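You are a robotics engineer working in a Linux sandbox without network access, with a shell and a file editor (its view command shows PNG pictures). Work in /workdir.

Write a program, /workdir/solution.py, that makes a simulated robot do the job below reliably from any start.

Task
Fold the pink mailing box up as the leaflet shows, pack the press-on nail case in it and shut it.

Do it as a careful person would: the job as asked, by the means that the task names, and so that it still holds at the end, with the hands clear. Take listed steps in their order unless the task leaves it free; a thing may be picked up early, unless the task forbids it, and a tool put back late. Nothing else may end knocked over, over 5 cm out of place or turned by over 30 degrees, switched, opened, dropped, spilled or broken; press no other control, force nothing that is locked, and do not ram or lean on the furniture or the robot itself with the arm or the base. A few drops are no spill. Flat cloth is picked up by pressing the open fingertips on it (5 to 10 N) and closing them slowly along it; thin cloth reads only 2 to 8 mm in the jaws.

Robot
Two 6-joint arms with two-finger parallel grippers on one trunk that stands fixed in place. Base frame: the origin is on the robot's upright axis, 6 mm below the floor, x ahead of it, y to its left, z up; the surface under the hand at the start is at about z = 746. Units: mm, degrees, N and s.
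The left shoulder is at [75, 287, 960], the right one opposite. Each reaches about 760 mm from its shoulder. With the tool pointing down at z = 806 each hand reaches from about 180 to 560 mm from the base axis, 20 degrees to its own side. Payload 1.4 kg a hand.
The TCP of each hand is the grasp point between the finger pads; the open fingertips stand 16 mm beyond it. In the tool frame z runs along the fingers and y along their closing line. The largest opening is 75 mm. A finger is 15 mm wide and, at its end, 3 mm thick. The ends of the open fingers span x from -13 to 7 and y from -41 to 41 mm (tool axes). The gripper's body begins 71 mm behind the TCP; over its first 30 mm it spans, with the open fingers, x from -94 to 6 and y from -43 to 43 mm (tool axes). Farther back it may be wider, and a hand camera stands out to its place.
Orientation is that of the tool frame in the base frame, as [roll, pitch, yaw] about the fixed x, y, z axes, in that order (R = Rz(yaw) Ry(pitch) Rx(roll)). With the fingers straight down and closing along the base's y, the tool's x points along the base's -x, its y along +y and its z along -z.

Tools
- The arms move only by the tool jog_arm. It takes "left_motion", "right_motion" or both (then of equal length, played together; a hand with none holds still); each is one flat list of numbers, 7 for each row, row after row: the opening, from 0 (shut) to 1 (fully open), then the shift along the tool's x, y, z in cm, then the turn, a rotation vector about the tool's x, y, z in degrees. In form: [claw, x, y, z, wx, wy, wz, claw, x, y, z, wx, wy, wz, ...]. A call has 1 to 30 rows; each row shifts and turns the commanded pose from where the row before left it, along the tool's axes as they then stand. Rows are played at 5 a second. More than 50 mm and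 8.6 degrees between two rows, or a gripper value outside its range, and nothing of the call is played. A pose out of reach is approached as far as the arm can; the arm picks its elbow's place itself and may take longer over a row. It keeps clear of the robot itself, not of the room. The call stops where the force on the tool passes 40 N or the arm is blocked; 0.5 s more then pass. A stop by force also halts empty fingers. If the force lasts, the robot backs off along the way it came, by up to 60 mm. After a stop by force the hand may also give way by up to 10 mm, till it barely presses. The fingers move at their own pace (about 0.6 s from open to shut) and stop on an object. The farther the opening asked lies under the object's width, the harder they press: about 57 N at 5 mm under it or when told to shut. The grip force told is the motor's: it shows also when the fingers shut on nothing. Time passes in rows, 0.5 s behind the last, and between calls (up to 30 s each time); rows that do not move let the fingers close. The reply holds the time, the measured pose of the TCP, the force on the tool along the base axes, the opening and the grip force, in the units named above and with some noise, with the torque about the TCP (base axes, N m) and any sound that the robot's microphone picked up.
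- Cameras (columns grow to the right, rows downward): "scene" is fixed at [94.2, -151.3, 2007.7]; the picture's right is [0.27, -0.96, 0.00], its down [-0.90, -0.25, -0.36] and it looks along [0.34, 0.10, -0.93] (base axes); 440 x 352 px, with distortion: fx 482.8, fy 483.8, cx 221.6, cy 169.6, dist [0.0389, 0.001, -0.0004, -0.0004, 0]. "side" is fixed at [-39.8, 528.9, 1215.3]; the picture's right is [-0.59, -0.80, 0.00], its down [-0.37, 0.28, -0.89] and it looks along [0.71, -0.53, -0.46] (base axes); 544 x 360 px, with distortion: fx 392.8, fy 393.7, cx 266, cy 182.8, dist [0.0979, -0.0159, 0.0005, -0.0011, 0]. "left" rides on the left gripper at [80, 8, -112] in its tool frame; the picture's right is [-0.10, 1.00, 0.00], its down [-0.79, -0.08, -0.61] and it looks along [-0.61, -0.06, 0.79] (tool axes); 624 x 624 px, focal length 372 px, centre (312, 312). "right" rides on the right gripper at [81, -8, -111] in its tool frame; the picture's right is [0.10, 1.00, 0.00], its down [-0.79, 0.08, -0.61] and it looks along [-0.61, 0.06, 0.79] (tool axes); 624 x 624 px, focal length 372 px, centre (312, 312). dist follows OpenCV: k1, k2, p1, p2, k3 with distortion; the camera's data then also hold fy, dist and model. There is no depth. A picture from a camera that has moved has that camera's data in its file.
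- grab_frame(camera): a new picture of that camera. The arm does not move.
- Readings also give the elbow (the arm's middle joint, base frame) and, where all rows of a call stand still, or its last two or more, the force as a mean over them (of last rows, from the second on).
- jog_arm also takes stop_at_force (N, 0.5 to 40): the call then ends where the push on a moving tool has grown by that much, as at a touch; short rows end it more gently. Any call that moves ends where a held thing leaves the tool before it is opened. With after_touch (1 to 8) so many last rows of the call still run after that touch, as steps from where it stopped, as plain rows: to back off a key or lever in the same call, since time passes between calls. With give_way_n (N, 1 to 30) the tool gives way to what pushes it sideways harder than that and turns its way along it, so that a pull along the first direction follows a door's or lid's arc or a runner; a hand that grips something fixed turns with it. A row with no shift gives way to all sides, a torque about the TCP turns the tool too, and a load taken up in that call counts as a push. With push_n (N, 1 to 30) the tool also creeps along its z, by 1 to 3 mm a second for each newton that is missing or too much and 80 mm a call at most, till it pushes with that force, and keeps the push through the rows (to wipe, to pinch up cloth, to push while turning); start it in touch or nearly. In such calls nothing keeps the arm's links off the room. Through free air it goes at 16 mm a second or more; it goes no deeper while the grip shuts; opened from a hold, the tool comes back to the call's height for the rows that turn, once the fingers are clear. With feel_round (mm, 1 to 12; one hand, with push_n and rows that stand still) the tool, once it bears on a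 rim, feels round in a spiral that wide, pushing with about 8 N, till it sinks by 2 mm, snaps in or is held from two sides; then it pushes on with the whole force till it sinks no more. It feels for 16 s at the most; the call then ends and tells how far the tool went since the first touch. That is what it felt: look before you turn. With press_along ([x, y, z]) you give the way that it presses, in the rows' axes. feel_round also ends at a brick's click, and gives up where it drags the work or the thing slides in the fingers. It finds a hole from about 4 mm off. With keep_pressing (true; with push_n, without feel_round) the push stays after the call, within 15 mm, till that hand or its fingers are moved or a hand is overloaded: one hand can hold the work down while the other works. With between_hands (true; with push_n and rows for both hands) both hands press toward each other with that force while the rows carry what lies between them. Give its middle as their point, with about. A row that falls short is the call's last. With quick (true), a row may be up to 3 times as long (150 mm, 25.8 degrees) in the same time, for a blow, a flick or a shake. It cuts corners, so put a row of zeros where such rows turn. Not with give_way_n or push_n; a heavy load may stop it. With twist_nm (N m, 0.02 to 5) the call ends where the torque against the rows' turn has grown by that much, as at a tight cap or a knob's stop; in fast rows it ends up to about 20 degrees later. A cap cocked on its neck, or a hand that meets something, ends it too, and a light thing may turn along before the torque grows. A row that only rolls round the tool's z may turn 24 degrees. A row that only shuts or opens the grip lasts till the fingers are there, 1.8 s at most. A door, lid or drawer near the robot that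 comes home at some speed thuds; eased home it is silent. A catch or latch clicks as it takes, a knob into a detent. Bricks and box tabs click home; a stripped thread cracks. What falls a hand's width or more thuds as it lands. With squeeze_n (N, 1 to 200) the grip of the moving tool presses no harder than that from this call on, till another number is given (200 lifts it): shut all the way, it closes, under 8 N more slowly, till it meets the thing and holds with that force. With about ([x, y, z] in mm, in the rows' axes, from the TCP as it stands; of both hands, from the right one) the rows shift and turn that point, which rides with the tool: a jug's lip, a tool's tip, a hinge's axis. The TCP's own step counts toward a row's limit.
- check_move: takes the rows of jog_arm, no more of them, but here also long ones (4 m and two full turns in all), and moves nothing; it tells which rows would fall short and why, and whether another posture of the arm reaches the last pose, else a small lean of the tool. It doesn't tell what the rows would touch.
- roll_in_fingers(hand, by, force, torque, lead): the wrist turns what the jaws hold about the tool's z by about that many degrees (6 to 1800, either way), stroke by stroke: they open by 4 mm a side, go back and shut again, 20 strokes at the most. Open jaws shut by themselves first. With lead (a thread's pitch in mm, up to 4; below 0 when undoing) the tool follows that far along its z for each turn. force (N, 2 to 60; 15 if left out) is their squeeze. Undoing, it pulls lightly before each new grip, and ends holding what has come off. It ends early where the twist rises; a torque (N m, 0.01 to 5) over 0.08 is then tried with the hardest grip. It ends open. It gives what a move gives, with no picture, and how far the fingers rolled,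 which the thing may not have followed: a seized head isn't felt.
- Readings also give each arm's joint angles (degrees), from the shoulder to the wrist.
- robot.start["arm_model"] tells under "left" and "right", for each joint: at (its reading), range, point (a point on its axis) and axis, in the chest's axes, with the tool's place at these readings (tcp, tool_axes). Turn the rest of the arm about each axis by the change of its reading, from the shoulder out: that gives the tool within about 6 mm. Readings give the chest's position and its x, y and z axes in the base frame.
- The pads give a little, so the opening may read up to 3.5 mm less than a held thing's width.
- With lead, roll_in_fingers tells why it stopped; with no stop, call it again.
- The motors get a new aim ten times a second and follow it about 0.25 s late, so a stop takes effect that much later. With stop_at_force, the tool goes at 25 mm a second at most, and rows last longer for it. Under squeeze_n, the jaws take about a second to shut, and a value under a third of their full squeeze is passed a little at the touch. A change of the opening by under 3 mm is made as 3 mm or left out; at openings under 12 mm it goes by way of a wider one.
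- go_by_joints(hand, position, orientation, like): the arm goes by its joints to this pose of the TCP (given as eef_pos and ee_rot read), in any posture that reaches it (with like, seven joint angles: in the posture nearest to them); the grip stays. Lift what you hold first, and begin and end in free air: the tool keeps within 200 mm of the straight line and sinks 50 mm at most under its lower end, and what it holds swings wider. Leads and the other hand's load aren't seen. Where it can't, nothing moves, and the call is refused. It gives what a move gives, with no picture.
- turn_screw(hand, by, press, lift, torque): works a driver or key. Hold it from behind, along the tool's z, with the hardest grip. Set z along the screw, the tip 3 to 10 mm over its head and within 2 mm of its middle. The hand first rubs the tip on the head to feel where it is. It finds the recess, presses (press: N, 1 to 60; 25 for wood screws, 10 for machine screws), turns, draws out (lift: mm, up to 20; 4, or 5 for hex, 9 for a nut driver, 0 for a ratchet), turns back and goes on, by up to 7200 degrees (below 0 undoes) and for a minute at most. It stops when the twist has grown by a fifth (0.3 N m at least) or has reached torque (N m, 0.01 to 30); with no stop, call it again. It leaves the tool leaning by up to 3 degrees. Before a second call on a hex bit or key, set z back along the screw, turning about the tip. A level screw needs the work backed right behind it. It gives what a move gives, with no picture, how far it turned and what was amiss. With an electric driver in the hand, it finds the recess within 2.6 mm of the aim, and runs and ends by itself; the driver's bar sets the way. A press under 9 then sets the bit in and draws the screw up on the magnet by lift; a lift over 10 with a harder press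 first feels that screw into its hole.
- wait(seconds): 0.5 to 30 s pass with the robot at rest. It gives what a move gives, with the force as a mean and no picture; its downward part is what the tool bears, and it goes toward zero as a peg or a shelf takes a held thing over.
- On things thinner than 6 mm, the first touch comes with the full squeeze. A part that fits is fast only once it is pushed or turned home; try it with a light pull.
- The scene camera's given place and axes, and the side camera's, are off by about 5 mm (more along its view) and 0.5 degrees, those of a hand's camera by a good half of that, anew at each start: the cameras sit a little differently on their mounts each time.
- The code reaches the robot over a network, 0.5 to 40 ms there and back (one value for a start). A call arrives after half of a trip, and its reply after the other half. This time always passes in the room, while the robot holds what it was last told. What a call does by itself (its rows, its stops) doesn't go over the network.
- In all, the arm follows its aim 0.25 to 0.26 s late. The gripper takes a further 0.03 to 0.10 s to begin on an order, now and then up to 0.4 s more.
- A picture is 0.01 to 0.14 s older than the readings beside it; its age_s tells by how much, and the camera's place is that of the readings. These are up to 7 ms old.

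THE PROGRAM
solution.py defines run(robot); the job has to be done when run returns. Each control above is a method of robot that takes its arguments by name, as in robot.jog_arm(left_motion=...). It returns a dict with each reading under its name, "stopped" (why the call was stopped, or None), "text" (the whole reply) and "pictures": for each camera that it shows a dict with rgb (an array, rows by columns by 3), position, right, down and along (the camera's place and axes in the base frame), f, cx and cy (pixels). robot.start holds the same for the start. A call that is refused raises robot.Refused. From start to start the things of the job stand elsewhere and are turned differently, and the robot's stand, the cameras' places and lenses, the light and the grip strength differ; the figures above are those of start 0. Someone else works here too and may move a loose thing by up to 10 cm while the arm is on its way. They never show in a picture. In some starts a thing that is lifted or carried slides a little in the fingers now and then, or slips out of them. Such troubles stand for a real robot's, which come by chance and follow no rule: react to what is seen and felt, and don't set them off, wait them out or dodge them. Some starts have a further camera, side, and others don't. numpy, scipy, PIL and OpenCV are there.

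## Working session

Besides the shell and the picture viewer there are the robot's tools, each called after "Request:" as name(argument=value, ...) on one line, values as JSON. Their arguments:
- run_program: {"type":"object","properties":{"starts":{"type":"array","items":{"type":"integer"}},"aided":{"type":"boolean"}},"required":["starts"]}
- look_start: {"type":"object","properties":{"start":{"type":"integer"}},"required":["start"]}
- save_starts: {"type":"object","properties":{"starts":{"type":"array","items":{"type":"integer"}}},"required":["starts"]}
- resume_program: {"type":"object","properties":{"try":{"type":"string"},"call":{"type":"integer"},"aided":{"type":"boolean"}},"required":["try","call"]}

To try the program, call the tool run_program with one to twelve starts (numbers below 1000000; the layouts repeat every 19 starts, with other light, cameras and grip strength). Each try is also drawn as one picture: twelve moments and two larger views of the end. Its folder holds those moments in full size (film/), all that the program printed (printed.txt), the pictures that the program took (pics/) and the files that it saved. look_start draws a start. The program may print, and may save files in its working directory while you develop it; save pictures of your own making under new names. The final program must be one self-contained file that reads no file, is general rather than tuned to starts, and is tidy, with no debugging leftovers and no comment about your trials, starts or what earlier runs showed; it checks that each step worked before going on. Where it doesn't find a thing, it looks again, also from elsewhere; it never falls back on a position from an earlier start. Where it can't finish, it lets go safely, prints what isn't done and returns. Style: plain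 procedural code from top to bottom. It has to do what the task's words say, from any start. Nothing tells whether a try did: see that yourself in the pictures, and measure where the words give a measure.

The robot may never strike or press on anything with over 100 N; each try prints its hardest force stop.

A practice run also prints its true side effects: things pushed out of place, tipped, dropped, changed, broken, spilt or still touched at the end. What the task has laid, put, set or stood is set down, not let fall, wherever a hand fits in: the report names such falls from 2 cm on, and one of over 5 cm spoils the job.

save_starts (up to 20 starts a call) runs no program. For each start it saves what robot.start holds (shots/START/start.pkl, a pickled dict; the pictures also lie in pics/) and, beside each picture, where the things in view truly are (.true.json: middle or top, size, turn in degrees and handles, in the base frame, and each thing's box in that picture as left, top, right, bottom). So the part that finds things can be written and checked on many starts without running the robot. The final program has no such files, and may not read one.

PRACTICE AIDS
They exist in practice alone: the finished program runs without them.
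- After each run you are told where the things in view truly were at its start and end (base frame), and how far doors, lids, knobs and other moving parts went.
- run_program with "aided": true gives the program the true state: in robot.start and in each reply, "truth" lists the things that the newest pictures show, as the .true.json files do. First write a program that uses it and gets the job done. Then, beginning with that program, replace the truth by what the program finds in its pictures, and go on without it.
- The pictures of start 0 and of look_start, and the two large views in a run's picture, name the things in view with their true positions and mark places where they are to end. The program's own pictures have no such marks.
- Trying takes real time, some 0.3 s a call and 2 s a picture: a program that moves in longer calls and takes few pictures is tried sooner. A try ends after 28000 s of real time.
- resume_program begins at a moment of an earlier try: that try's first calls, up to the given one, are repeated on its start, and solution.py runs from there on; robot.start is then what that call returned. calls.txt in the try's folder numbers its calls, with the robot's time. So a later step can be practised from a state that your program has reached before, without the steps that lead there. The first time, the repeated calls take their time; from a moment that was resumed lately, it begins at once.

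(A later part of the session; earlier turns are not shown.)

```bash
cd /workdir && cat src/b_see.py src/c_find.py
```

```text
# ---------------------------------------------------------------- the card

def mirrored(outline):
    return [(-x, y) for x, y in outline[::-1]]


def whole(half):
    return half + mirrored(half)


CARD = 3.0  # thickness
# name: parent, a point on the crease, the crease's axis, outline in the flat blank
PANELS = {
    'base': (None, None, None, whole([(86.5, -69), (86.5, 69)])),
    'front': ('base', (0, -69), (-1, 0), whole([(87.5, -112), (87.5, -69)])),
    'top': ('front', (0, -112), (-1, 0), whole([(84, -119), (84, -112)])),
    'inner': ('top', (0, -119), (-1, 0),
              whole([(29, -160), (31, -163), (64, -163), (66, -160), (81, -160), (83, -119)])),
    'back': ('base', (0, 69), (1, 0), whole([(86.5, 69), (86.5, 112)])),
    'lid': ('back', (0, 112), (1, 0), whole([(82.5, 112), (82.5, 240)])),
    'flap': ('lid', (0, 240), (1, 0), whole([(76.5, 240), (65.5, 275)])),
}
for sign, end, shape in ((1, 'R', list), (-1, 'L', mirrored)):
    PANELS['side' + end] = ('base', (sign * 86.5, 0), (0, -sign),
                            shape([(86.5, -65.7), (129.2, -65.7), (129.2, 65.7), (86.5, 65.7)]))
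    PANELS['fear' + end] = ('side' + end, (0, -65.7), (-1, 0),
                            shape([(89, -65.7), (89, -122), (117, -122), (127, -101.5), (127, -65.7)]))
    PANELS['bear' + end] = ('side' + end, (0, 65.7), (1, 0),
                            shape([(89, 65.7), (127, 65.7), (127, 97), (117, 116.3), (89, 116.3)]))
    PANELS['wing' + end] = ('lid', (sign * 82, 0), (0, -sign),
                            shape([(82.5, 118), (90.5, 120), (98, 126.3), (106, 136.5), (116.3, 155.5),
                                   (116.3, 219.7), (82.5, 233.3)]))
NAMES = list(PANELS)
SLOT = [(30, -64.2), (30, -60.5), (64.6, -60.5), (64.6, -64.2)]


def panel_edges():
    """Panel and end points of every edge, and whether it lies on a crease."""
    edges = []
    for name, outline in [(n, PANELS[n][3]) for n in NAMES] + [('base', SLOT), ('base', mirrored(SLOT))]:
        creases = [(p, axis) for n, (parent, p, axis, _) in PANELS.items() if parent and name in (n, parent)]
        for ends in np.array(list(zip(outline, outline[1:] + outline[:1])), float):
            creased = any(np.abs((ends - p) @ axis[::-1]).max() < 1 for p, axis in creases)
            edges.append((NAMES.index(name), *ends, creased))
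    return edges


def edge_samples():
    """Rows of panel, x, y, outward normal and whether on a crease, every 3 mm along the edges."""
    rows = []
    for k, a, b, creased in EDGES:
        count = max(1, int(norm(b - a) / (6 if creased else 3)))
        along = (b - a) / norm(b - a)
        rows += [(k, *(a + (b - a) * (i + .5) / count), along[1], -along[0], creased) for i in range(count)]
    return np.array(rows)


EDGES = panel_edges()
SAMPLES = edge_samples()


def frames(angles, o=ZERO, B=np.eye(3)):
    """Rotations and shifts that take each panel from the flat blank to where it stands."""
    Rs, ts = [B], [o]
    for name in NAMES[1:]:
        parent, p, axis, _ = PANELS[name]
        k, p = NAMES.index(parent), vec(*p, CARD / 2)
        Q = rx(axis[0] * angles[name]) if axis[0] else ry(axis[1] * angles[name])
        ts.append(ts[k] + Rs[k] @ (p - Q @ p))
        Rs.append(Rs[k] @ Q)
    return np.array(Rs), np.array(ts)


def place(F, k, points):
    return (F[0][k] @ points[..., None])[..., 0] + F[1][k]


def on_panel(name, point, **angles):
    """Where a point of the flat blank now is in the box frame, or would be at these angles."""
    return place(frames({**S.angle, **angles}), NAMES.index(name), vec(*point))


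# ---------------------------------------------------------------- cameras

# Weights on log colours, both blind to shade: pink is about zero on wood and greys, warm is high on wood
PINK, WARM = np.float32([1, -2.3, 1.3]), np.float32([1, 0, -1])


def project(cam, P):
    d = P - cam['position']
    z = np.maximum(d @ cam['along'], 1)
    x, y = d @ cam['right'] / z, d @ cam['down'] / z
    stretch = distortion(cam, x * x + y * y)
    return np.stack([x * stretch * cam['f'] + cam['cx'], y * stretch * cam.get('fy', cam['f']) + cam['cy']], -1)


def distortion(cam, r2):
    return 1 + cam['dist'][0] * r2 + cam['dist'][1] * r2 * r2 if 'dist' in cam else 1


def sample(image, uv):
    uv = (uv - .5).astype(np.float32)
    return cv2.remap(image, uv[..., 0], uv[..., 1], cv2.INTER_LINEAR, borderMode=cv2.BORDER_REPLICATE)


def log_colours(cam):
    return np.log(cv2.GaussianBlur(cam['rgb'].astype(np.float32), (0, 0), .7) + 12)


def camera_shift(cam, p, R, opening):
    """How far a hand's camera sits from its given place, from the outline of the fingertips."""
    light = log_colours(cam).mean(-1)
    slopes, offsets = [], []
    for s in (1, -1):
        corners = ((6, 5.2, 0), (6, 2.5, 16), (6, 0, 16), (-6, 0, 16), (-24, 0, -3.6))
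        corners = p + np.array([(x, s * (opening / 2 + .7 + t), z) for x, t, z in corners]) @ R.T
        U = project(cam, corners)
        uv, across = [], []
        for a, b, count in zip(U, U[1:], (10, 6, 12, 10)):
            uv += [a + (b - a) * (i + .5) / count for i in range(count)]
            across += [(b - a)[::-1] * [1, -1] / norm(b - a)] * count
        uv, across = np.array(uv), np.array(across) * np.sign(-across[12][1])
        best = np.zeros(2)
        for span, step, gap, contrast in ((28, 1, 2, .6), (1.5, .125, 1, 2)):
            steps = np.arange(-span, span + .01, step)
            tries = best + np.stack(np.meshgrid(steps, steps), -1).reshape(-1, 1, 2)
            edge = sample(light, uv + tries + gap * across) - sample(light, uv + tries - gap * across)
            score = np.tanh(edge / contrast).mean(1)
            if gap > 1 and score.max() < .6:
                return None
            best = tries[score.argmax(), 0]
        slopes += list((project(cam, corners[1] - R.T) - project(cam, corners[1])).T)
        offsets += list(best)
    shift = np.linalg.lstsq(np.array(slopes), np.array(offsets), rcond=None)[0]
    return shift if np.abs(np.array(slopes) @ shift - offsets).max() < 1.5 else None


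def picture(name):
    """A new picture; a hand's camera is put where it truly is."""
    shot = S.robot.grab_frame(camera=name)['pictures'][name]
    cam = {key: np.array(value) if isinstance(value, (list, tuple)) else value for key, value in shot.items()}
    if name in HANDS:
        p, R = read_pose(name)
        shifts = S.shifts[name]
        if width(name) > 40 and len(shifts) < 5:
            shift = camera_shift(cam, p, R, width(name))
            if shift is not None:
                shifts.append(shift)
        local = R.T @ (cam['position'] - p) + (np.median(shifts, 0) if shifts else 0)
        p, Q = true_pose(name, joints(name))
        mount = Q @ rotation(S.x[ARM[name]][CAMERA])
        cam['position'] = p + Q @ TIP + mount @ (local - TIP)
        for key in ('right', 'down', 'along'):
            cam[key] = mount @ R.T @ cam[key]
    return cam


def hand_hulls(hand):
    """Convex pieces of a hand, in the base frame."""
    rings = (((-6, 6), 2.5, 16), ((-28, 6), 7, -8), ((-65, 6), 23, -46), ((-94, 7), 24, -52), ((-94, 7), 24, -71))
    hulls = [block((-94, 8), (-45, 45), (-66, -95)), block((-80, -8), (-36, 36), (-95, -200))]
    for s in (1, -1):
        finger = [block(xs, s * (width(hand) / 2 + vec(0, thick)), [z]) for xs, thick, z in rings]
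        hulls += [np.r_[a, b] for a, b in zip(finger, finger[1:])]
    p, R = true_pose(hand, joints(hand))
    return [p + hull @ R.T for hull in hulls]


def covered(cam, hulls, grow):
    mask = np.zeros(cam['rgb'].shape[:2], np.uint8)
    for hull in hulls:
        hull = hull[(hull - cam['position']) @ cam['along'] > 5]
        if len(hull) > 2:
            cv2.fillConvexPoly(mask, cv2.convexHull(project(cam, hull).clip(-3000, 3000).astype(np.int32)), 1)
    return cv2.dilate(mask, np.ones((2 * grow + 1,) * 2, np.uint8)).astype(np.float32)


def render(cam, F):
    """Where the camera should see pink: the panels' faces, but not their cut edges or the slots."""
    eye, (rows, cols) = cam['position'], cam['rgb'].shape[:2]
    faces = [(0, np.c_[slot, [CARD + .2] * 4], 0) for slot in (SLOT, mirrored(SLOT))]
    for k, name in enumerate(NAMES):
        outline = PANELS[name][3]
        near = CARD * (F[0][k][:, 2] @ (eye - F[1][k]) > CARD / 2)
        faces.append((k, np.c_[outline, [near] * len(outline)], 1))
    for k, a, b, creased in EDGES:
        if ((F[0][k].T @ (eye - F[1][k]))[:2] - a) @ [b[1] - a[1], a[0] - b[0]] > 0:
            faces.append((k, np.c_[[a, b, b, a], [0, 0, CARD, CARD]], creased))
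    pink, nearness = np.zeros((rows, cols), np.float32), np.zeros((rows, cols), np.float32)
    for k, corners, colour in faces:
        P = place(F, k, corners)
        normal = np.cross(P[1] - P[0], P[2] - P[0])
        plane = np.array([cam['right'], cam['down'], cam['along']]) @ normal / (normal @ (P[0] - eye) + 1e-9)
        depth, kept = (P - eye) @ cam['along'] - 20, []
        for i in range(len(P)):
            if depth[i - 1] * depth[i] < 0:
                kept.append(P[i] + (P[i - 1] - P[i]) * depth[i] / (depth[i] - depth[i - 1]))
            if depth[i] > 0:
                kept.append(P[i])
        if len(kept) < 3:
            continue
        inside = np.zeros((rows, cols), np.uint8)
        cv2.fillPoly(inside, [np.rint((project(cam, np.array(kept)) - .5) * 8).astype(np.int32)], 1, shift=3)
        x, y, w, h = cv2.boundingRect(inside)
        v, u = np.ogrid[y:y + h, x:x + w]
        here = plane[0] * (u - cam['cx']) / cam['f'] + plane[1] * (v - cam['cy']) / cam['f'] + plane[2]
        here = here.clip(1 / (depth.max() + 20), 1 / (max(depth.min(), 0) + 20))
        shows = (inside[y:y + h, x:x + w] > 0) & (here > nearness[y:y + h, x:x + w])
        pink[y:y + h, x:x + w][shows] = colour
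        nearness[y:y + h, x:x + w][shows] = here[shows]
    return pink


def expected_edges(cam, F, hidden):
    """Points where pink should end in the picture: panel, place on it, pixel, and the way out of the pink."""
    k, out = SAMPLES[:, 0].astype(int), np.c_[SAMPLES[:, 3:5], np.zeros(len(SAMPLES))]
    eye = ((cam['position'] - F[1])[:, None] @ F[0])[k, 0]
    near = np.c_[SAMPLES[:, 1:3], CARD * (eye[:, 2] > CARD / 2)]
    far = near * [1, 1, -1] + CARD * UP
    shows, creased = ((eye - near) * out).sum(1) > 0, SAMPLES[:, 5] > 0
    out, cut = out + (far - near) * shows[:, None], shows & ~creased
    near[shows & creased] = far[shows & creased]
    k, points, out = np.r_[k, k[cut]], np.r_[near, far[cut]], np.r_[out, -out[cut]]
    uv = project(cam, place(F, k, points))
    across = (project(cam, place(F, k, points + np.cross(UP, out))) - uv)[:, ::-1] * [1, -1]
    across *= (np.sign((across * (project(cam, place(F, k, points + out)) - uv)).sum(1)) / (norm(across) + 1e-9))[:, None]
    both = uv[:, None] + vec(-3, 3)[:, None] * across[:, None]
    pink = sample(render(cam, F), both)
    keep = ((pink[:, 0] > .7) & (pink[:, 1] < .3) & (sample(hidden, both).max(1) == 0)
            & (uv > 5).all(1) & (uv < vec(*hidden.shape[::-1]) - 5).all(1))
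    return k[keep], points[keep], uv[keep], across[keep]


def fit_outline(cam, hidden, angles, free, prior):
    """Shift, turn and change of the free creases that best lay the card's outline on the picture."""
    pink, (o, B), weight = log_colours(cam) @ PINK, box(), np.linalg.inv(prior)
    random = np.random.default_rng(0)

    def pose(x):
        moved = {name: angles[name] + change for name, change in zip(free, x[6:])}
        return frames({**angles, **moved}, o + x[:3], rotation(x[3:6]) @ B)

    x = np.zeros(len(prior))
    for reach in (70, 25, 8, 4, 3):  # pixels searched on either side of each point
        k, points, uv, across = expected_edges(cam, pose(x), hidden)
        if len(k) < 12:
            return None
        steps = np.arange(-reach - 1, reach + 2.)
        lines = uv[:, None] + np.arange(-reach - 3, reach + 4.)[:, None] * across[:, None]
        p = sample(pink, lines)
        drop = (p[:, :-4] + p[:, 1:-3] - p[:, 3:-1] - p[:, 4:]) / 2 * (sample(hidden, lines)[:, 2:-2] == 0)
        J = np.array([((project(cam, place(pose(x + .01 * e), k, points)) - uv) * across).sum(1) / .01
                      for e in np.eye(len(x))]).T
        each = np.arange(len(k))
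        if reach > 10:  # a random search that narrows down
            strength = np.clip((drop - .04) / .12, 0, 1).astype(np.float32)
            tries = random.multivariate_normal(0 * x, prior * (reach / 70) ** 2, 3000)
            for blur in (6, 4, 3, 2, 1.5):
                field = cv2.dilate(strength, np.ones((1, 2 * int(blur / 2) + 1), np.uint8))
                field = cv2.GaussianBlur(field, (0, 1), blur / 2, sigmaY=.01)
                field[:, [0, -1]] = 0
                score = field[each, (np.rint(tries @ J.T).astype(int) + reach + 1).clip(0, 2 * reach + 2)].sum(1)
                best = tries[np.argsort(1.5 * ((x + tries) @ weight * (x + tries)).sum(1) - score)[:40]]
                spread = np.linalg.inv(J.T @ J * len(x) / len(J) / blur ** 2 + 4 * weight)
                tries = np.r_[best, np.repeat(best, 35, 0) + random.multivariate_normal(0 * x, spread, 1400)]
            x = x + best[0]
            continue
        i = (np.minimum(drop, .3) * (1 - .5 * (steps / reach) ** 2) + .05 * drop)[:, 1:-1].argmax(1) + 1
        before, peak, after = drop[each, i - 1], drop[each, i], drop[each, i + 1]
        found = steps[i] + np.clip(.5 * (before - after) / np.minimum(before - 2 * peak + after, -1e-6), -.5, .5)
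        trust, change = np.clip((peak - .04) / .1, 0, 1), 0 * x
        for scale in reach / vec(2, 3, 4, 5):
            w = .2 * trust / (1 + ((J @ change - found) / max(scale, .8)) ** 2) ** 2 / max(1, reach / 4) ** 2
            cov = np.linalg.inv(J.T @ (J * w[:, None]) + weight)
            change = cov @ (J.T @ (w * found) - weight @ x)
        x = x + change
    good = (np.abs(J @ change - found) < 2) & (trust > .3)
    return SimpleNamespace(x=x, cov=cov, share=good.mean(), count=good.sum(),
                           score=good.sum() - .5 * (~good).sum() - x[:6] @ weight[:6, :6] @ x[:6],
                           angles={name: angles[name] + change for name, change in zip(free, x[6:])})


def look(hand):
    """Update the estimate from a hand's camera.  Each of S.guesses names creases that may have moved."""
    cam, guesses = picture(hand), S.guesses
    hidden = covered(cam, hand_hulls(LEFT) + hand_hulls(RIGHT) + S.cargo, 5)
    G, chance = apparent_motion(hand)
    free = [name for name in NAMES[1:] if name in guesses[0] or abs(S.angle[name]) > 5]
    prior = np.diag([0.] * 6 + [8 ** 2 if name in guesses[0] else 2.5 ** 2 for name in free])
    for slide in (0, 15):
        loosen(slide, slide / 3)
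        prior[:6, :6] = seen = G @ S.cov @ G.T + chance
        fits = [fit_outline(cam, hidden, {**S.angle, **guess}, free, prior) for guess in guesses]
        fit = max(filter(None, fits), key=lambda f: f.score, default=None)
        if fit and fit.share > .68:
            break
    S.dev.looked(hand, cam, hidden, fit)  #dev
    if fit is None or fit.share < .5 or fit.count < 20:
        return False
    gain = S.cov @ G.T @ np.linalg.inv(seen)
    S.x = S.x + gain @ fit.x[:6]
    S.cov = S.cov - gain @ (seen - fit.cov[:6, :6]) @ gain.T
    S.cov[ARM[hand], ARM[hand]] += np.diag((.02 * ARM_SPREAD) ** 2)
    S.angle.update(fit.angles)
    S.guesses = [{}]
    return True


# ---------------------------------------------------------------- searching the table

WORKSPACE = vec(480, 30), 480  # middle and half width of the part of the table that the hands get to
HOME = vec(410, 50, 15)  # x, y and yaw of the box at which both hands reach all its parts
CASE = vec(112, 54, 22)
NO_EDGES = (vec(1, 0), 0), (vec(-1, 0), -700)


def top_view(cam, height, middle, half, mm):
    """A level grid (columns along x, rows along y) with its colours and where it is in view."""
    steps = np.arange(-half, half + .1, mm)
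    P = np.stack(np.meshgrid(middle[0] + steps, middle[1] + steps, box()[0][2] + height), -1)[:, :, 0]
    uv = project(cam, P)
    seen = ((uv > 2) & (uv < vec(*cam['rgb'].shape[1::-1]) - 2)).all(-1) & (norm(P[..., :2]) < 860)
    seen &= sample(covered(cam, hand_hulls(LEFT) + hand_hulls(RIGHT), 3), uv) == 0
    return P, sample(log_colours(cam), uv), seen


def panel_hulls(F):
    return [place(F, k, np.array([(*corner, CARD / 2) for corner in PANELS[name][3]])) for k, name in enumerate(NAMES)]


def find_box(cam):
    """Lay the card's silhouette, as it is folded now, on the pink in a picture taken from afar."""
    P, colours, seen = top_view(cam, 0, *WORKSPACE, 4)
    if seen.sum() < 1000:
        return False
    pink = colours @ PINK - np.percentile(log_colours(cam) @ PINK, 70)
    card = np.float32((np.interp(pink, (0, .2, .55, .75), (0, 1, 1, 0)) - .5) * seen)
    sight, found = box()[0] - cam['position'], []
    turns = np.arange(-180, 180, 2) if S.angle['front'] < 45 else np.arange(-70, 71, 2)
    for yaw, guess in itertools.product(S.x[BOX][3] + turns, S.guesses):
        shape = np.zeros((151, 151), np.float32)
        for hull in panel_hulls(frames({**S.angle, **guess}, ZERO, rz(yaw))):
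            flat = (hull - hull[:, 2:] * sight / sight[2])[:, :2]
            cv2.fillPoly(shape, [np.rint(2 * flat + 600).astype(np.int32)], 1, shift=3)
        _, match, _, (u, v) = cv2.minMaxLoc(cv2.filter2D(card, -1, shape, borderType=cv2.BORDER_CONSTANT))
        found.append((match, match / shape.sum(), *P[v, u, :2], yaw))
    _, score, x, y, yaw = max(found)
    S.dev.score = score  #dev
    if score < .1:
        return False
    S.x[BOX] = x, y, S.x[BOX][2], yaw
    loosen(15, 3)
    return True


def find_case(cam, middle, half, floor=0):
    """Middle and heading of the case: a band of nails, far pinker than the pale card beside it."""
    P, colours, seen = top_view(cam, floor + 13, middle, half, 2)
    layers, size = np.dstack([(colours @ PINK).clip(-.3, 1.2), colours @ WARM, seen]), len(P)

    def best_at(yaw):
        turn = cv2.getRotationMatrix2D((size // 2, size // 2), float(yaw), 1)
        pink, warm, shown = cv2.split(cv2.blur(cv2.warpAffine(layers, turn, (size, size)), (15, 7)))

        def part(layer, x, y):
            return np.roll(layer, (-y // 2, -x // 2), (0, 1))

        band = {x: (part(pink, x, 2) + part(pink, x, 10)) / 2 + part(shown, x, 6) - 1 for x in (-32, 0, 32)}
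        contrasts = [band[x] - part(pink, x, y) for x in band for y in (-14, 26)]
        contrasts += [band[x] - part(pink, 2 * x, 6) for x in (-32, 32)]
        contrasts += [(part(warm, x, -36) - part(warm, x, -16) + .2).clip(None, .6) for x in (-36, 36)]
        _, score, _, uv = cv2.minMaxLoc(np.minimum(2 * np.min(contrasts, 0), .3) + np.mean(contrasts, 0))
        return (score, *(P[0, 0, :2] + 2 * cv2.invertAffineTransform(turn) @ [*uv, 1]), yaw)

    rough = max(map(best_at, range(0, 360, 10)))[-1]
    score, *pose = max(map(best_at, range(rough - 6, rough + 7)))
    S.dev.score = score  #dev
    return vec(*pose) if score > .6 else None


def find_edges(cam):
    """The table's front edge and the foot of what stands behind the card, as (inward normal, offset)."""
    P, colours, seen = top_view(cam, 0, HOME[:2], 420, 4)
    card = panel_hulls(frames(S.angle, *box()))
    corners = np.concatenate(card)[:, :2]
    seen &= sample(covered(cam, card, 7), project(cam, P)) == 0
    seen &= (P[..., 0] > TRUNK_X + 50) & (cv2.erode(colours[..., 0], np.ones((5, 5))) > np.median(colours[seen][:, 0]) - .7)
    slopes = np.stack(np.gradient(np.dstack([colours @ WARM, colours @ PINK, colours.mean(-1)]), axis=(1, 0)), -1)[seen]
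    slopes = slopes / np.maximum(norm(slopes), .08)[..., None]

    def sharpest(headings, strength, inside):
        found = []
        for heading in headings:
            normal = vec(cos(heading), sin(heading))
            start = (inside @ normal).min() + 20
            row = ((start - P[seen][:, :2] @ normal) / 4).astype(int).clip(0, 90)
            sums = np.array([np.convolve(np.bincount(row, s, 91)[1:-1], (-1, -1, 0, 1, 2, 1, 0, -1, -1), 'same')
                             for s in (slopes @ normal).T])
            step = strength(sums.T)
            found.append((step.max(), heading, start - 4 * step.argmax() - 6))
        _, heading, offset = max(found)
        return heading, (vec(cos(heading), sin(heading)), offset)

    heading, back = sharpest(range(115, 246), lambda sums: sums[:, 0], corners)
    nearest = HOME[:2] + back[0] * (400 + back[1] - HOME[:2] @ back[0])
    return sharpest(range(heading - 202, heading - 157), norm, np.r_[corners, [nearest]])[1], back
```

```bash
cd /workdir && cat src/e_shift.py src/f_fold.py
```

```text
# ---------------------------------------------------------------- finding and shifting the work

MIDDLE = vec(0, 56, 0)  # of the flat blank
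OUTLINE = whole([(64, -163), (127, -115), (127, 110), (116, 220), (65, 275)])


def frame_of(pose):
    return vec(*pose[:2], box()[0][2]), rz(pose[2])


def seen_from_box(pose, p, R=DOWN):
    """A tool pose that is given in the frame of a thing at (x, y, yaw), in the box frame."""
    (o, B), (origin, axes) = box(), frame_of(pose)
    return B.T @ (origin + axes @ p - o), B.T @ axes @ R


def views(hand, targets, count):
    """Poses, as unlike each other as may be, from which a hand's camera looks down on the targets."""
    poses = [(target - R @ vec(0, 0, 88), R) for target in targets
             for R in (rz(yaw) @ ry(tilt) @ rx(fan) @ DOWN
                       for yaw in range(0, 360, 30) for tilt in (-20, 15) for fan in (-25, 0, 25))]
    poses = [(p, R, q) for p, R in poses for q, margin in [posture(hand, p, R)] if margin > 8 and room(hand, q) > 25]
    chosen = sorted(poses, key=lambda pose: norm((pose[2] - PARKED)[4:]) + 60 * pose[1][2, 0])[:1]
    while poses and len(chosen) < count:
        chosen.append(max(poses, key=lambda pose: min(norm((pose[2] - q) * [1, 1, 1, 1, 1, .5]) for _, _, q in chosen)))
    return [pose[:2] for pose in chosen]


def pictures_of_table():
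    """The scene camera's picture with the arms aside, then the hand cameras' from here and there."""
    for hand in HANDS:
        park(hand)
    yield picture('scene')
    for hand in (RIGHT, LEFT):
        for x, y in ((380, 250), (520, 250), (500, 60), (350, 60)):
            p, R = seen_from_box((x, y * SIDE[hand], 0), 200 * UP, stick(180, (x - 420) / 6))
            if room(hand, posture(hand, p, R)[0]) > 25:
                travel(hand, p, R, 75)
                yield picture(hand)
        park(hand)


def locate_box():
    """Find the box afresh: first from afar, then from near."""
    for cam in pictures_of_table():
        if find_box(cam):
            if S.edges is NO_EDGES:
                S.edges = find_edges(cam)
            hand = LEFT if box()[0][1] > 0 else RIGHT
            park(OTHER[hand])
            for p, R in views(hand, [ZERO, MIDDLE, 2 * MIDDLE], 2):
                travel(hand, p + (S.height - 120) * UP, R, 75)
                if look(hand):
                    return True
    return False


def survey(hand):
    """Look the blank over from several sides, which shows the arm's errors."""
    park(OTHER[hand])
    seen = []
    for p, R in views(hand, block([0], (-60, 60, 160), [0]), 5):
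        travel(hand, p, R, 75)
        seen.append(look(hand))
    return sum(seen) >= len(seen) - 1


def fitted(pose, support, extent):
    """The pose, shifted a little if need be to keep `support` on the table and `extent` off what stands behind."""
    shifts = block(range(-40, 41, 4), range(-80, 81, 4), [0])
    cost = ((shifts / [30, 70, 1]) ** 2).sum(1)
    for (normal, offset), points in zip(S.edges, (support, extent)):
        gap = (pose + shifts)[:, :2] @ normal + (np.array(points) @ rz(pose[2])[:2, :2].T @ normal).min() - offset
        cost += ((30 - gap).clip(0) / 15) ** 2
    return pose + shifts[cost.argmin()]


# ---------------------------------------------------------------- folding

# Panels that are raised from the table: a point on the crease, heading of the free edge, width
FLAPS = {'sideL': ((-86.5, 0), 180, 43), 'sideR': ((86.5, 0), 0, 43), 'inner': ((0, -119), -90, 41),
         'wingL': ((-82, 190), 180, 34), 'wingR': ((82, 190), 0, 34), 'flap': ((0, 240), 90, 35)}
FANS = (0, 10, -10, 20, -20, 30, -30)
PIN = vec(0, 0, -22)  # the force that holds the card on the table


def springback(angle):
    """Where a crease comes to rest after it was bent this far."""
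    return max(0, .6 * angle - 9)


def fold_ways(name):
    p, out, _ = FLAPS[name]
    return [(hand, (fan, flip), abs(fan) / 6, [(vec(*p, CARD), lean(out, a, fan, flip)) for a in (-4, 20, 42)])
            for hand in HANDS for fan in FANS for flip in (1, -1)]


def fold(name, goal, most):
    """Bend a flap, by at most `most`, until it stands at `goal` by itself.

    One fingertip pins the card inside the crease; the other takes the flap's edge and rocks up with it.
    """
    hand, (fan, flip) = lone_way(fold_ways(name))
    p, out, span = FLAPS[name]
    crease, outward = vec(*p, CARD), vec(cos(out), sin(out), 0)
    upright = lean(out, 0, fan, flip)

    def tool(a):
        return lean(out, a, fan, flip)

    def toe(opening):
        return vec(-6 * np.sign(upright[2, 0]) * bool(fan), -np.sign(upright[:, 1] @ outward) * opening / 2, 16)

    def pin(inside, opening):
        path(hand, crease - inside * outward + 50 * UP, upright, opening, point=toe(opening), wait=2)
        path(hand, crease - inside * outward + 2 * UP, point=toe(opening), mm=12, wait=2)
        go(hand, crease - inside * outward - UP, force=PIN, point=toe(opening), rows=3)
        return at(hand, toe(width(hand)))

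    def rock(a, expected, opening, squeeze=None, wait=0):
        p = vec(*pinned[:2], at(hand, toe(width(hand)))[2])
        go(hand, p, tool(a), opening, PIN, toe(expected), deg=3, wait=wait, squeeze=squeeze)
        S.dev.add('%.0f/%.0f' % (S.dev.angles()[name], width(hand)))  #dev
        return width(hand)

    def outer_load():
        lever = read_pose(hand)[1] @ toe(width(hand)) / 1000
        torque = S.reply[hand + '_torque'] - np.cross(lever, S.reply[hand + '_wrist_force'])
        return torque @ box()[1] @ np.cross(outward, UP) * 1000 / width(hand)

    hover(hand, crease + 55 * UP, upright, 75)
    margin = 2
    for _ in range(8):
        angle = S.angle[name]
        S.dev.flush('  %s %s fan%d est %.0f true %.0f' % (name, hand[0], fan, angle, S.dev.angles()[name]))  #dev
        if angle >= goal:
            break
        S.guesses = [{name: guess} for guess in np.linspace(angle, springback(105 if angle < 35 else most), 3)]
        if angle < 35:  # pinch the flap from crease to edge and rock it up
            gap, a = span * cos(angle) + 1, 0
            pinned = pin(margin, gap + 8)
            S.dev.add(str((at(hand, toe(width(hand))) - crease) @ np.c_[outward, UP]))  #dev
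            while angle < 8 and a > -8 and outer_load() < 4:
                a -= 1 if a else 2
                rock(a, width(hand), None)
            S.dev.add('L%.0f' % outer_load())  #dev
            gripped = rock(a, rock(a, gap, 0, 7, 3), 0, 14, 3)
            margin = np.clip(margin + .6 * (gap - 1 - gripped), -1, 5)
            if rock(15, gripped - 1, 0) > gap - 11:
                rock(42, width(hand) - 2, 0)
            go(hand, at(hand, toe(width(hand))), None, span + 13, -3 * UP, toe(span + 13), rows=3, wait=2)
        else:  # pin farther in and close the fingers, which lays the flap over
            inside = min(span + 10 if most > 165 else 36, 69 - span * cos(angle))
            pinned = pin(inside, 75)
            gap = inside + span * cos(angle)
            for a in [a for a in (-1, 8, 16, 24, 35) if a < most - 95]:
                gap = rock(a, gap - 4, inside * cos(a) - 3, 8, 3 if a < 0 else 1)
            radius = min(span - 6, inside * sin(35) + 2)
            for bend in [bend for bend in (135, 150, 163, 178) if bend <= most]:
                reach = vec(inside + radius * cos(bend) + 1.5 * sin(bend), radius * sin(bend) - 1.5 * cos(bend) - 1.5)
                rock(min(35, atan2(reach[1], reach[0])), norm(reach), norm(reach) - 2, 11, 2)
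            go(hand, at(hand, toe(width(hand))), tool(30), 75, -4 * UP, toe(75), rows=6, wait=1)
        path(hand, at(hand) + 35 * UP)
        go(hand, crease + 55 * UP, upright, 75)
        loosen(5, 2)
        need(look(hand), 'the box is not where it was')
    return S.angle[name] >= goal


def longest_way(ways, stations):
    """The hand and choice that follow a thing through most of these poses, and through how many."""
    scores = np.minimum.accumulate(rate(ways, *map(np.array, zip(*map(frame_of, stations)))), 1)
    best = ((scores > -2).sum(1) + scores.clip(-2).mean(1) / 20 + scores[:, 0] / 1000).argmax()
    return *ways[best][:2], (scores[best] > -2).sum()


def handle_ways():
    """Pinches by which the box can be drawn along: on the raised flaps, or on the front wall once the lid is up."""
    handles = []
    for name, ((x, y), out, _) in FLAPS.items():
        if S.angle[name] > 35 and name != 'inner':
            p, a = on_panel(name, (x + 17 * cos(out), y + 17 * sin(out), CARD / 2)), S.angle[name] - 91
            handles += [(p, out, tilt, (tilt - a) / 5 + 5 * (y > 0)) for tilt in (a, max(-1, a))]
    if S.angle['back'] > 15:
        handles = [(vec(0, -65.5, 22), -90, 0, 0)]
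    return [(hand, (p, R), cost + abs(fan) / 6, [(p, R)]) for p, out, a, cost in handles
            for hand in HANDS for fan in FANS for flip in (1, -1) for R in [lean(out, a, fan, flip)]]


def raise_handle():
    """Fold up the flap that is best reached where the blank lies; a side, if it can be."""
    name = max(('sideL', 'sideR', 'flap', 'wingL', 'wingR'),
               key=lambda name: rate(fold_ways(name), *box()).max() - {'s': 0, 'f': 9, 'w': 15}[name[0]])
    return fold(name, 40, 115)


def bring_box(pose, support, extent=OUTLINE):
    """Slide the box to where the next step is best done."""
    goal = fitted(pose, support, extent)
    for _ in range(6):
        start = S.x[BOX][[0, 1, 3]]
        turn = wrap(goal[2] - start[2])
        if abs(turn) < 5 and norm((goal - start)[:2]) < 15:
            return
        a, b = (pose + rz(pose[2]) @ MIDDLE for pose in (start, vec(*goal[:2], start[2] + turn)))
        middles = np.linspace(a, b, int(max(abs(turn) / 4, norm((b - a)[:2]) / 12)) + 2)[1:-1]
        stations = [start, *(fitted(m - rz(m[2]) @ MIDDLE, [(0, 0), (0, 170)], OUTLINE) for m in middles), goal]
        ways = handle_ways()
        need(ways, 'no flap stands up')
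        hand, (p, R), count = longest_way(ways, stations)
        need(count > 1, 'the box is out of reach')
        park(OTHER[hand])
        hover(hand, p + 55 * UP, R, 50)
        if norm(S.x[BOX][:2] - start[:2]) > 25:
            continue
        path(hand, p, mm=14)
        go(hand, opening=0, wait=4, squeeze=25)
        S.dev.add('w%.1f' % width(hand))  #dev
        for station in stations[1:count]:
            S.x[BOX][[0, 1, 3]] = station
            path(hand, p, R, rows=1)
        go(hand, p, R, wait=2)
        go(hand, opening=50, wait=2)
        go(hand, p + 55 * UP)
        loosen(5, 2 + abs(turn) / 30)
        need(look(hand), 'the box is not where it was')
        S.dev.flush('  drew %s %d/%d %s' % (hand[0], count, len(stations), p)); S.dev.state('   to', goal)  #dev
    raise Balked('the box does not slide')


def stick_ways(hand, points, yaws):
    return [(hand, stick(yaw, tilt), .3 * i + abs(tilt - 21) / 5, [(vec(*p), stick(yaw, tilt)) for p in points])
            for i, yaw in enumerate(yaws) for tilt in (21, 30)]


def hold(hand, p, R, opening):
    """Press the fingertips on the card and keep them there."""
    hover(hand, p + 55 * UP, R, opening)
    path(hand, p + UP, mm=12, wait=1)
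    go(hand, p - UP, force=PIN, rows=3)
    go(hand, at(hand), force=PIN, rows=1)


def hold_ways(end):
    return stick_ways(LEFT if end > 0 else RIGHT, [(0, end * 95, CARD)], [end * yaw for yaw in (90, 120, 150, 180)])


def ear(side, end):
    return ('bear' if end > 0 else 'fear') + ('R' if side > 0 else 'L')


# The sweeping fingertip's way round the back right corner: x, y, turn of the tool, opening, push, rows
SWEEP = ((126, 101, 35, 0, (0, 0), 4), (102, 101, 35, 0, (0, 0), 2), (76, 100, 35, 0, (1.5, 0), 3),
         (71, 95, 32, 14, (1.5, 1), 1), (67, 89, 26, 28, (1, 1.5), 1), (65, 82, 19, 42, (.5, 2), 1),
         (64, 75, 12, 56, (0, 2), 1), (63, 62, 0, 60, (0, 2), 2), (62, 45, 0, 60, (-1, 2), 3),
         (62, 45, 0, 51, (-1, 2), 1), (62, 44, 0, 42, (0, 0), 1))


def ear_ways(side, end):
    ways = stick_ways(LEFT if end > 0 else RIGHT, [(side * 84, end * 38, 22)], [end * yaw for yaw in (90, 80, 100, 110)])
    for _, R, _, poses in ways:
        poses += [(vec(side * x, end * 101, 21), rz(35 * side * end) @ R) for x in (126, 76)]
    return ways


def fold_ear(side, end):
    """Sweep an ear round its crease with one finger, then pinch it flat against its side."""
    name = ear(side, end)
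    hand, R = best_way(ear_ways(side, end))

    def toe(opening):
        return vec(0, -side * np.sign(R[0, 1]) * opening / 2, 16)

    corner = vec(side, end, 1)
    hover(hand, corner * [126, 101, 70], rz(35 * side * end) @ R, 0)
    S.guesses = [{name: guess} for guess in (0, 25, 50, 70, 90)]
    for x, y, turn, opening, push, rows in SWEEP:
        path(hand, corner * [x, y, 21], rz(turn * side * end) @ R, opening, -corner * [*push, 0], toe(opening), rows=rows)
    for opening in (34, 26, 18, 10):
        path(hand, vec(side * (88 - opening / 2), end * 36, 22), None, opening, rows=1)
    go(hand, opening=0, wait=3, squeeze=25)
    S.dev.add('max %.0f side %.0f w %.0f' % (S.dev.angles()[name], S.dev.angles()['side' + name[-1]], width(hand)))  #dev
    for opening in (16, 28, 40, 52):
        path(hand, vec(side * 88, end * 38, 22), None, opening, rows=1)
    path(hand, vec(side * 88, end * 42, 85), mm=12)
    go(hand, vec(side * 30, end * 55, 95))
    loosen(1.5, .7)
    need(look(hand), 'the box is not where it was')
    S.dev.flush('  %s est %.0f true %.0f' % (name, S.angle[name], S.dev.angles()[name]))  #dev


def fold_ears(end):
    """Fold in the two back ears (end 1) or front ears (end -1), while a hand holds the other end down."""
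    holder, R = lone_way(hold_ways(-end))
    hold(holder, vec(0, -end * 95, CARD), R, 75)
    for side in (-1, 1):
        if S.angle[ear(side, end)] < 83:
            fold_ear(side, end)
    park(OTHER[holder])
    park(holder)
    return min(S.angle[ear(side, end)] for side in (-1, 1)) >= 83


DOUBLED = dict(front=90, top=90, inner=90, sideL=89, sideR=89, fearL=90, fearR=90)
SPRUNG = dict(front=50, top=25, inner=65, sideL=66, sideR=66, fearL=90, fearR=90)


def fold_front():
    """Raise the front wall, turn it in over the ears and press its tabs home."""
    x, outer_toe = -48, vec(6, 0, 16)

    def brace(opening):
        return outer_toe - [0, opening / 2, 0]

    def toe(opening):
        return outer_toe + [0, opening / 2, 0]

    def tool(a):
        return lean(-90, a, 25)

    # The left hand pins the floor with one finger; its other finger waits outside the right side.
    park(RIGHT)
    hover(LEFT, vec(39, 20, 70), lean(0, 2, -30, -1), 75, brace(75))
    path(LEFT, vec(39, 20, 5), point=brace(75), mm=12, wait=1)
    go(LEFT, vec(39, 20, 2), point=brace(75), force=.9 * PIN, rows=3)

    # The right hand goes under the raised inner wall and lifts the front wall by it.
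    hover(RIGHT, vec(x, -180, 40), tool(-45), 0)
    S.guesses = [{name: S.angle[name] for name in DOUBLED}, SPRUNG, {**SPRUNG, 'top': 0, 'inner': 40}, DOUBLED]
    path(RIGHT, vec(x, -175, 4), point=toe(0))
    path(RIGHT, vec(x, -140, 4), point=toe(0), mm=8)
    for f in np.linspace(0, 102, 22)[1:]:
        r, a, opening = (np.interp(f, (0, 30, 60, 100), v) for v in ((71, 63, 60, 62), (-45, -42, -32, -20), (0, 0, 20, 52)))
        path(RIGHT, vec(x, -69 - r * cos(f), 1.5 + r * sin(f)), tool(a), opening, point=toe(opening), rows=1)
    play(RIGHT)
    S.dev.s2('arc')  #dev

    # With the right side set upright, its ear stops the wall, and the inner wall is pressed over.
    go(LEFT, at(LEFT, brace(75)), None, 49, .9 * PIN, brace(52), rows=3, wait=3, squeeze=10)
    for y, z, force in ((-54, 65, (0, 2, -2)), (-44, 65, (0, 3, -2)), (-38, 58, (0, 3, -5))):
        path(RIGHT, vec(x, y, z), force=vec(*force), point=toe(52), rows=2)
    play(RIGHT)
    for force in np.linspace(10, 14, 12):
        z = at(RIGHT, toe(52))[2]
        S.dev.s2('over %.0f' % z)  #dev
        if z < 34:
            break
        go(RIGHT, vec(x, -38, z), force=vec(0, 1, -force), point=toe(52), rows=2, wait=15)
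    need(z < 34, 'the inner wall does not go over the ears')
    path(RIGHT, vec(x, -44, 22), tool(-14), 44, -9 * UP, toe(44), rows=4, wait=2)
    go(RIGHT, vec(x, -48, 13), tool(-8), 30, vec(0, -1, -5), toe(30), rows=4, wait=2, squeeze=15)
    go(RIGHT, vec(x, -63, 10), tool(-4), 0, rows=3, wait=6, squeeze=40)
    S.dev.s2('pinch')  #dev
    go(LEFT, at(LEFT), opening=70, rows=3, wait=2, squeeze=30)
    go(LEFT, at(LEFT) + [10, 35, 70])
    go(RIGHT, at(RIGHT), tool(0), 0, -2 * UP, rows=2, wait=5, squeeze=60)
    S.dev.s2('pinch')  #dev
    need(5 < width(RIGHT) < 20, 'the front wall is not doubled')
    S.angle.update(DOUBLED, top=57, inner=121)
    S.guesses = [{}]
    loosen(4, 1.5)
    S.dev.mark('pinched')  #dev
    return press_tabs_home()


def press_tabs_home():
    """While the right hand keeps the wall doubled, the left fingertips bear on its inner top edge."""
    def bear(force, wait=3):
        go(LEFT, vec(62, -61, at(LEFT)[2]), force=-force * UP, rows=3, wait=wait)
        S.dev.s2('press %s' % at(LEFT).round(), LEFT)  #dev
        need(at(LEFT)[2] > 22, 'the fingers have missed the front wall')

    look(LEFT)
    travel(LEFT, vec(62, -61, 80), rx(-12) @ ry(4) @ stick(-120, 0), 18)
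    S.guesses, S.clicked = [DOUBLED, SPRUNG], False
    go(LEFT, vec(62, -61, 50), mm=10)
    bear(8)
    for force in (20, 24, 27, 28):
        bear(force)
        for opening in (13, 0):  # eased, the tabs sink to the floor; pinched, they slide to their slots
            if not S.clicked:
                go(RIGHT, opening=opening, wait=5, squeeze=force - 8)
                S.dev.s2('  pinch')  #dev
        if S.clicked:
            break
    go(RIGHT, opening=30, wait=4, squeeze=30)
    bear(28, 10)
    path(LEFT, at(LEFT), rows=5)
    go(LEFT, vec(65, -10, 100))
    park(LEFT)
    go(RIGHT, at(RIGHT) + 65 * UP, opening=40, mm=15)
    loosen(4, 1.5)
    hover(RIGHT, vec(20, -50, 100), lean(-90, 0, 25), 75)
    return S.clicked and S.angle['front'] > 82
```

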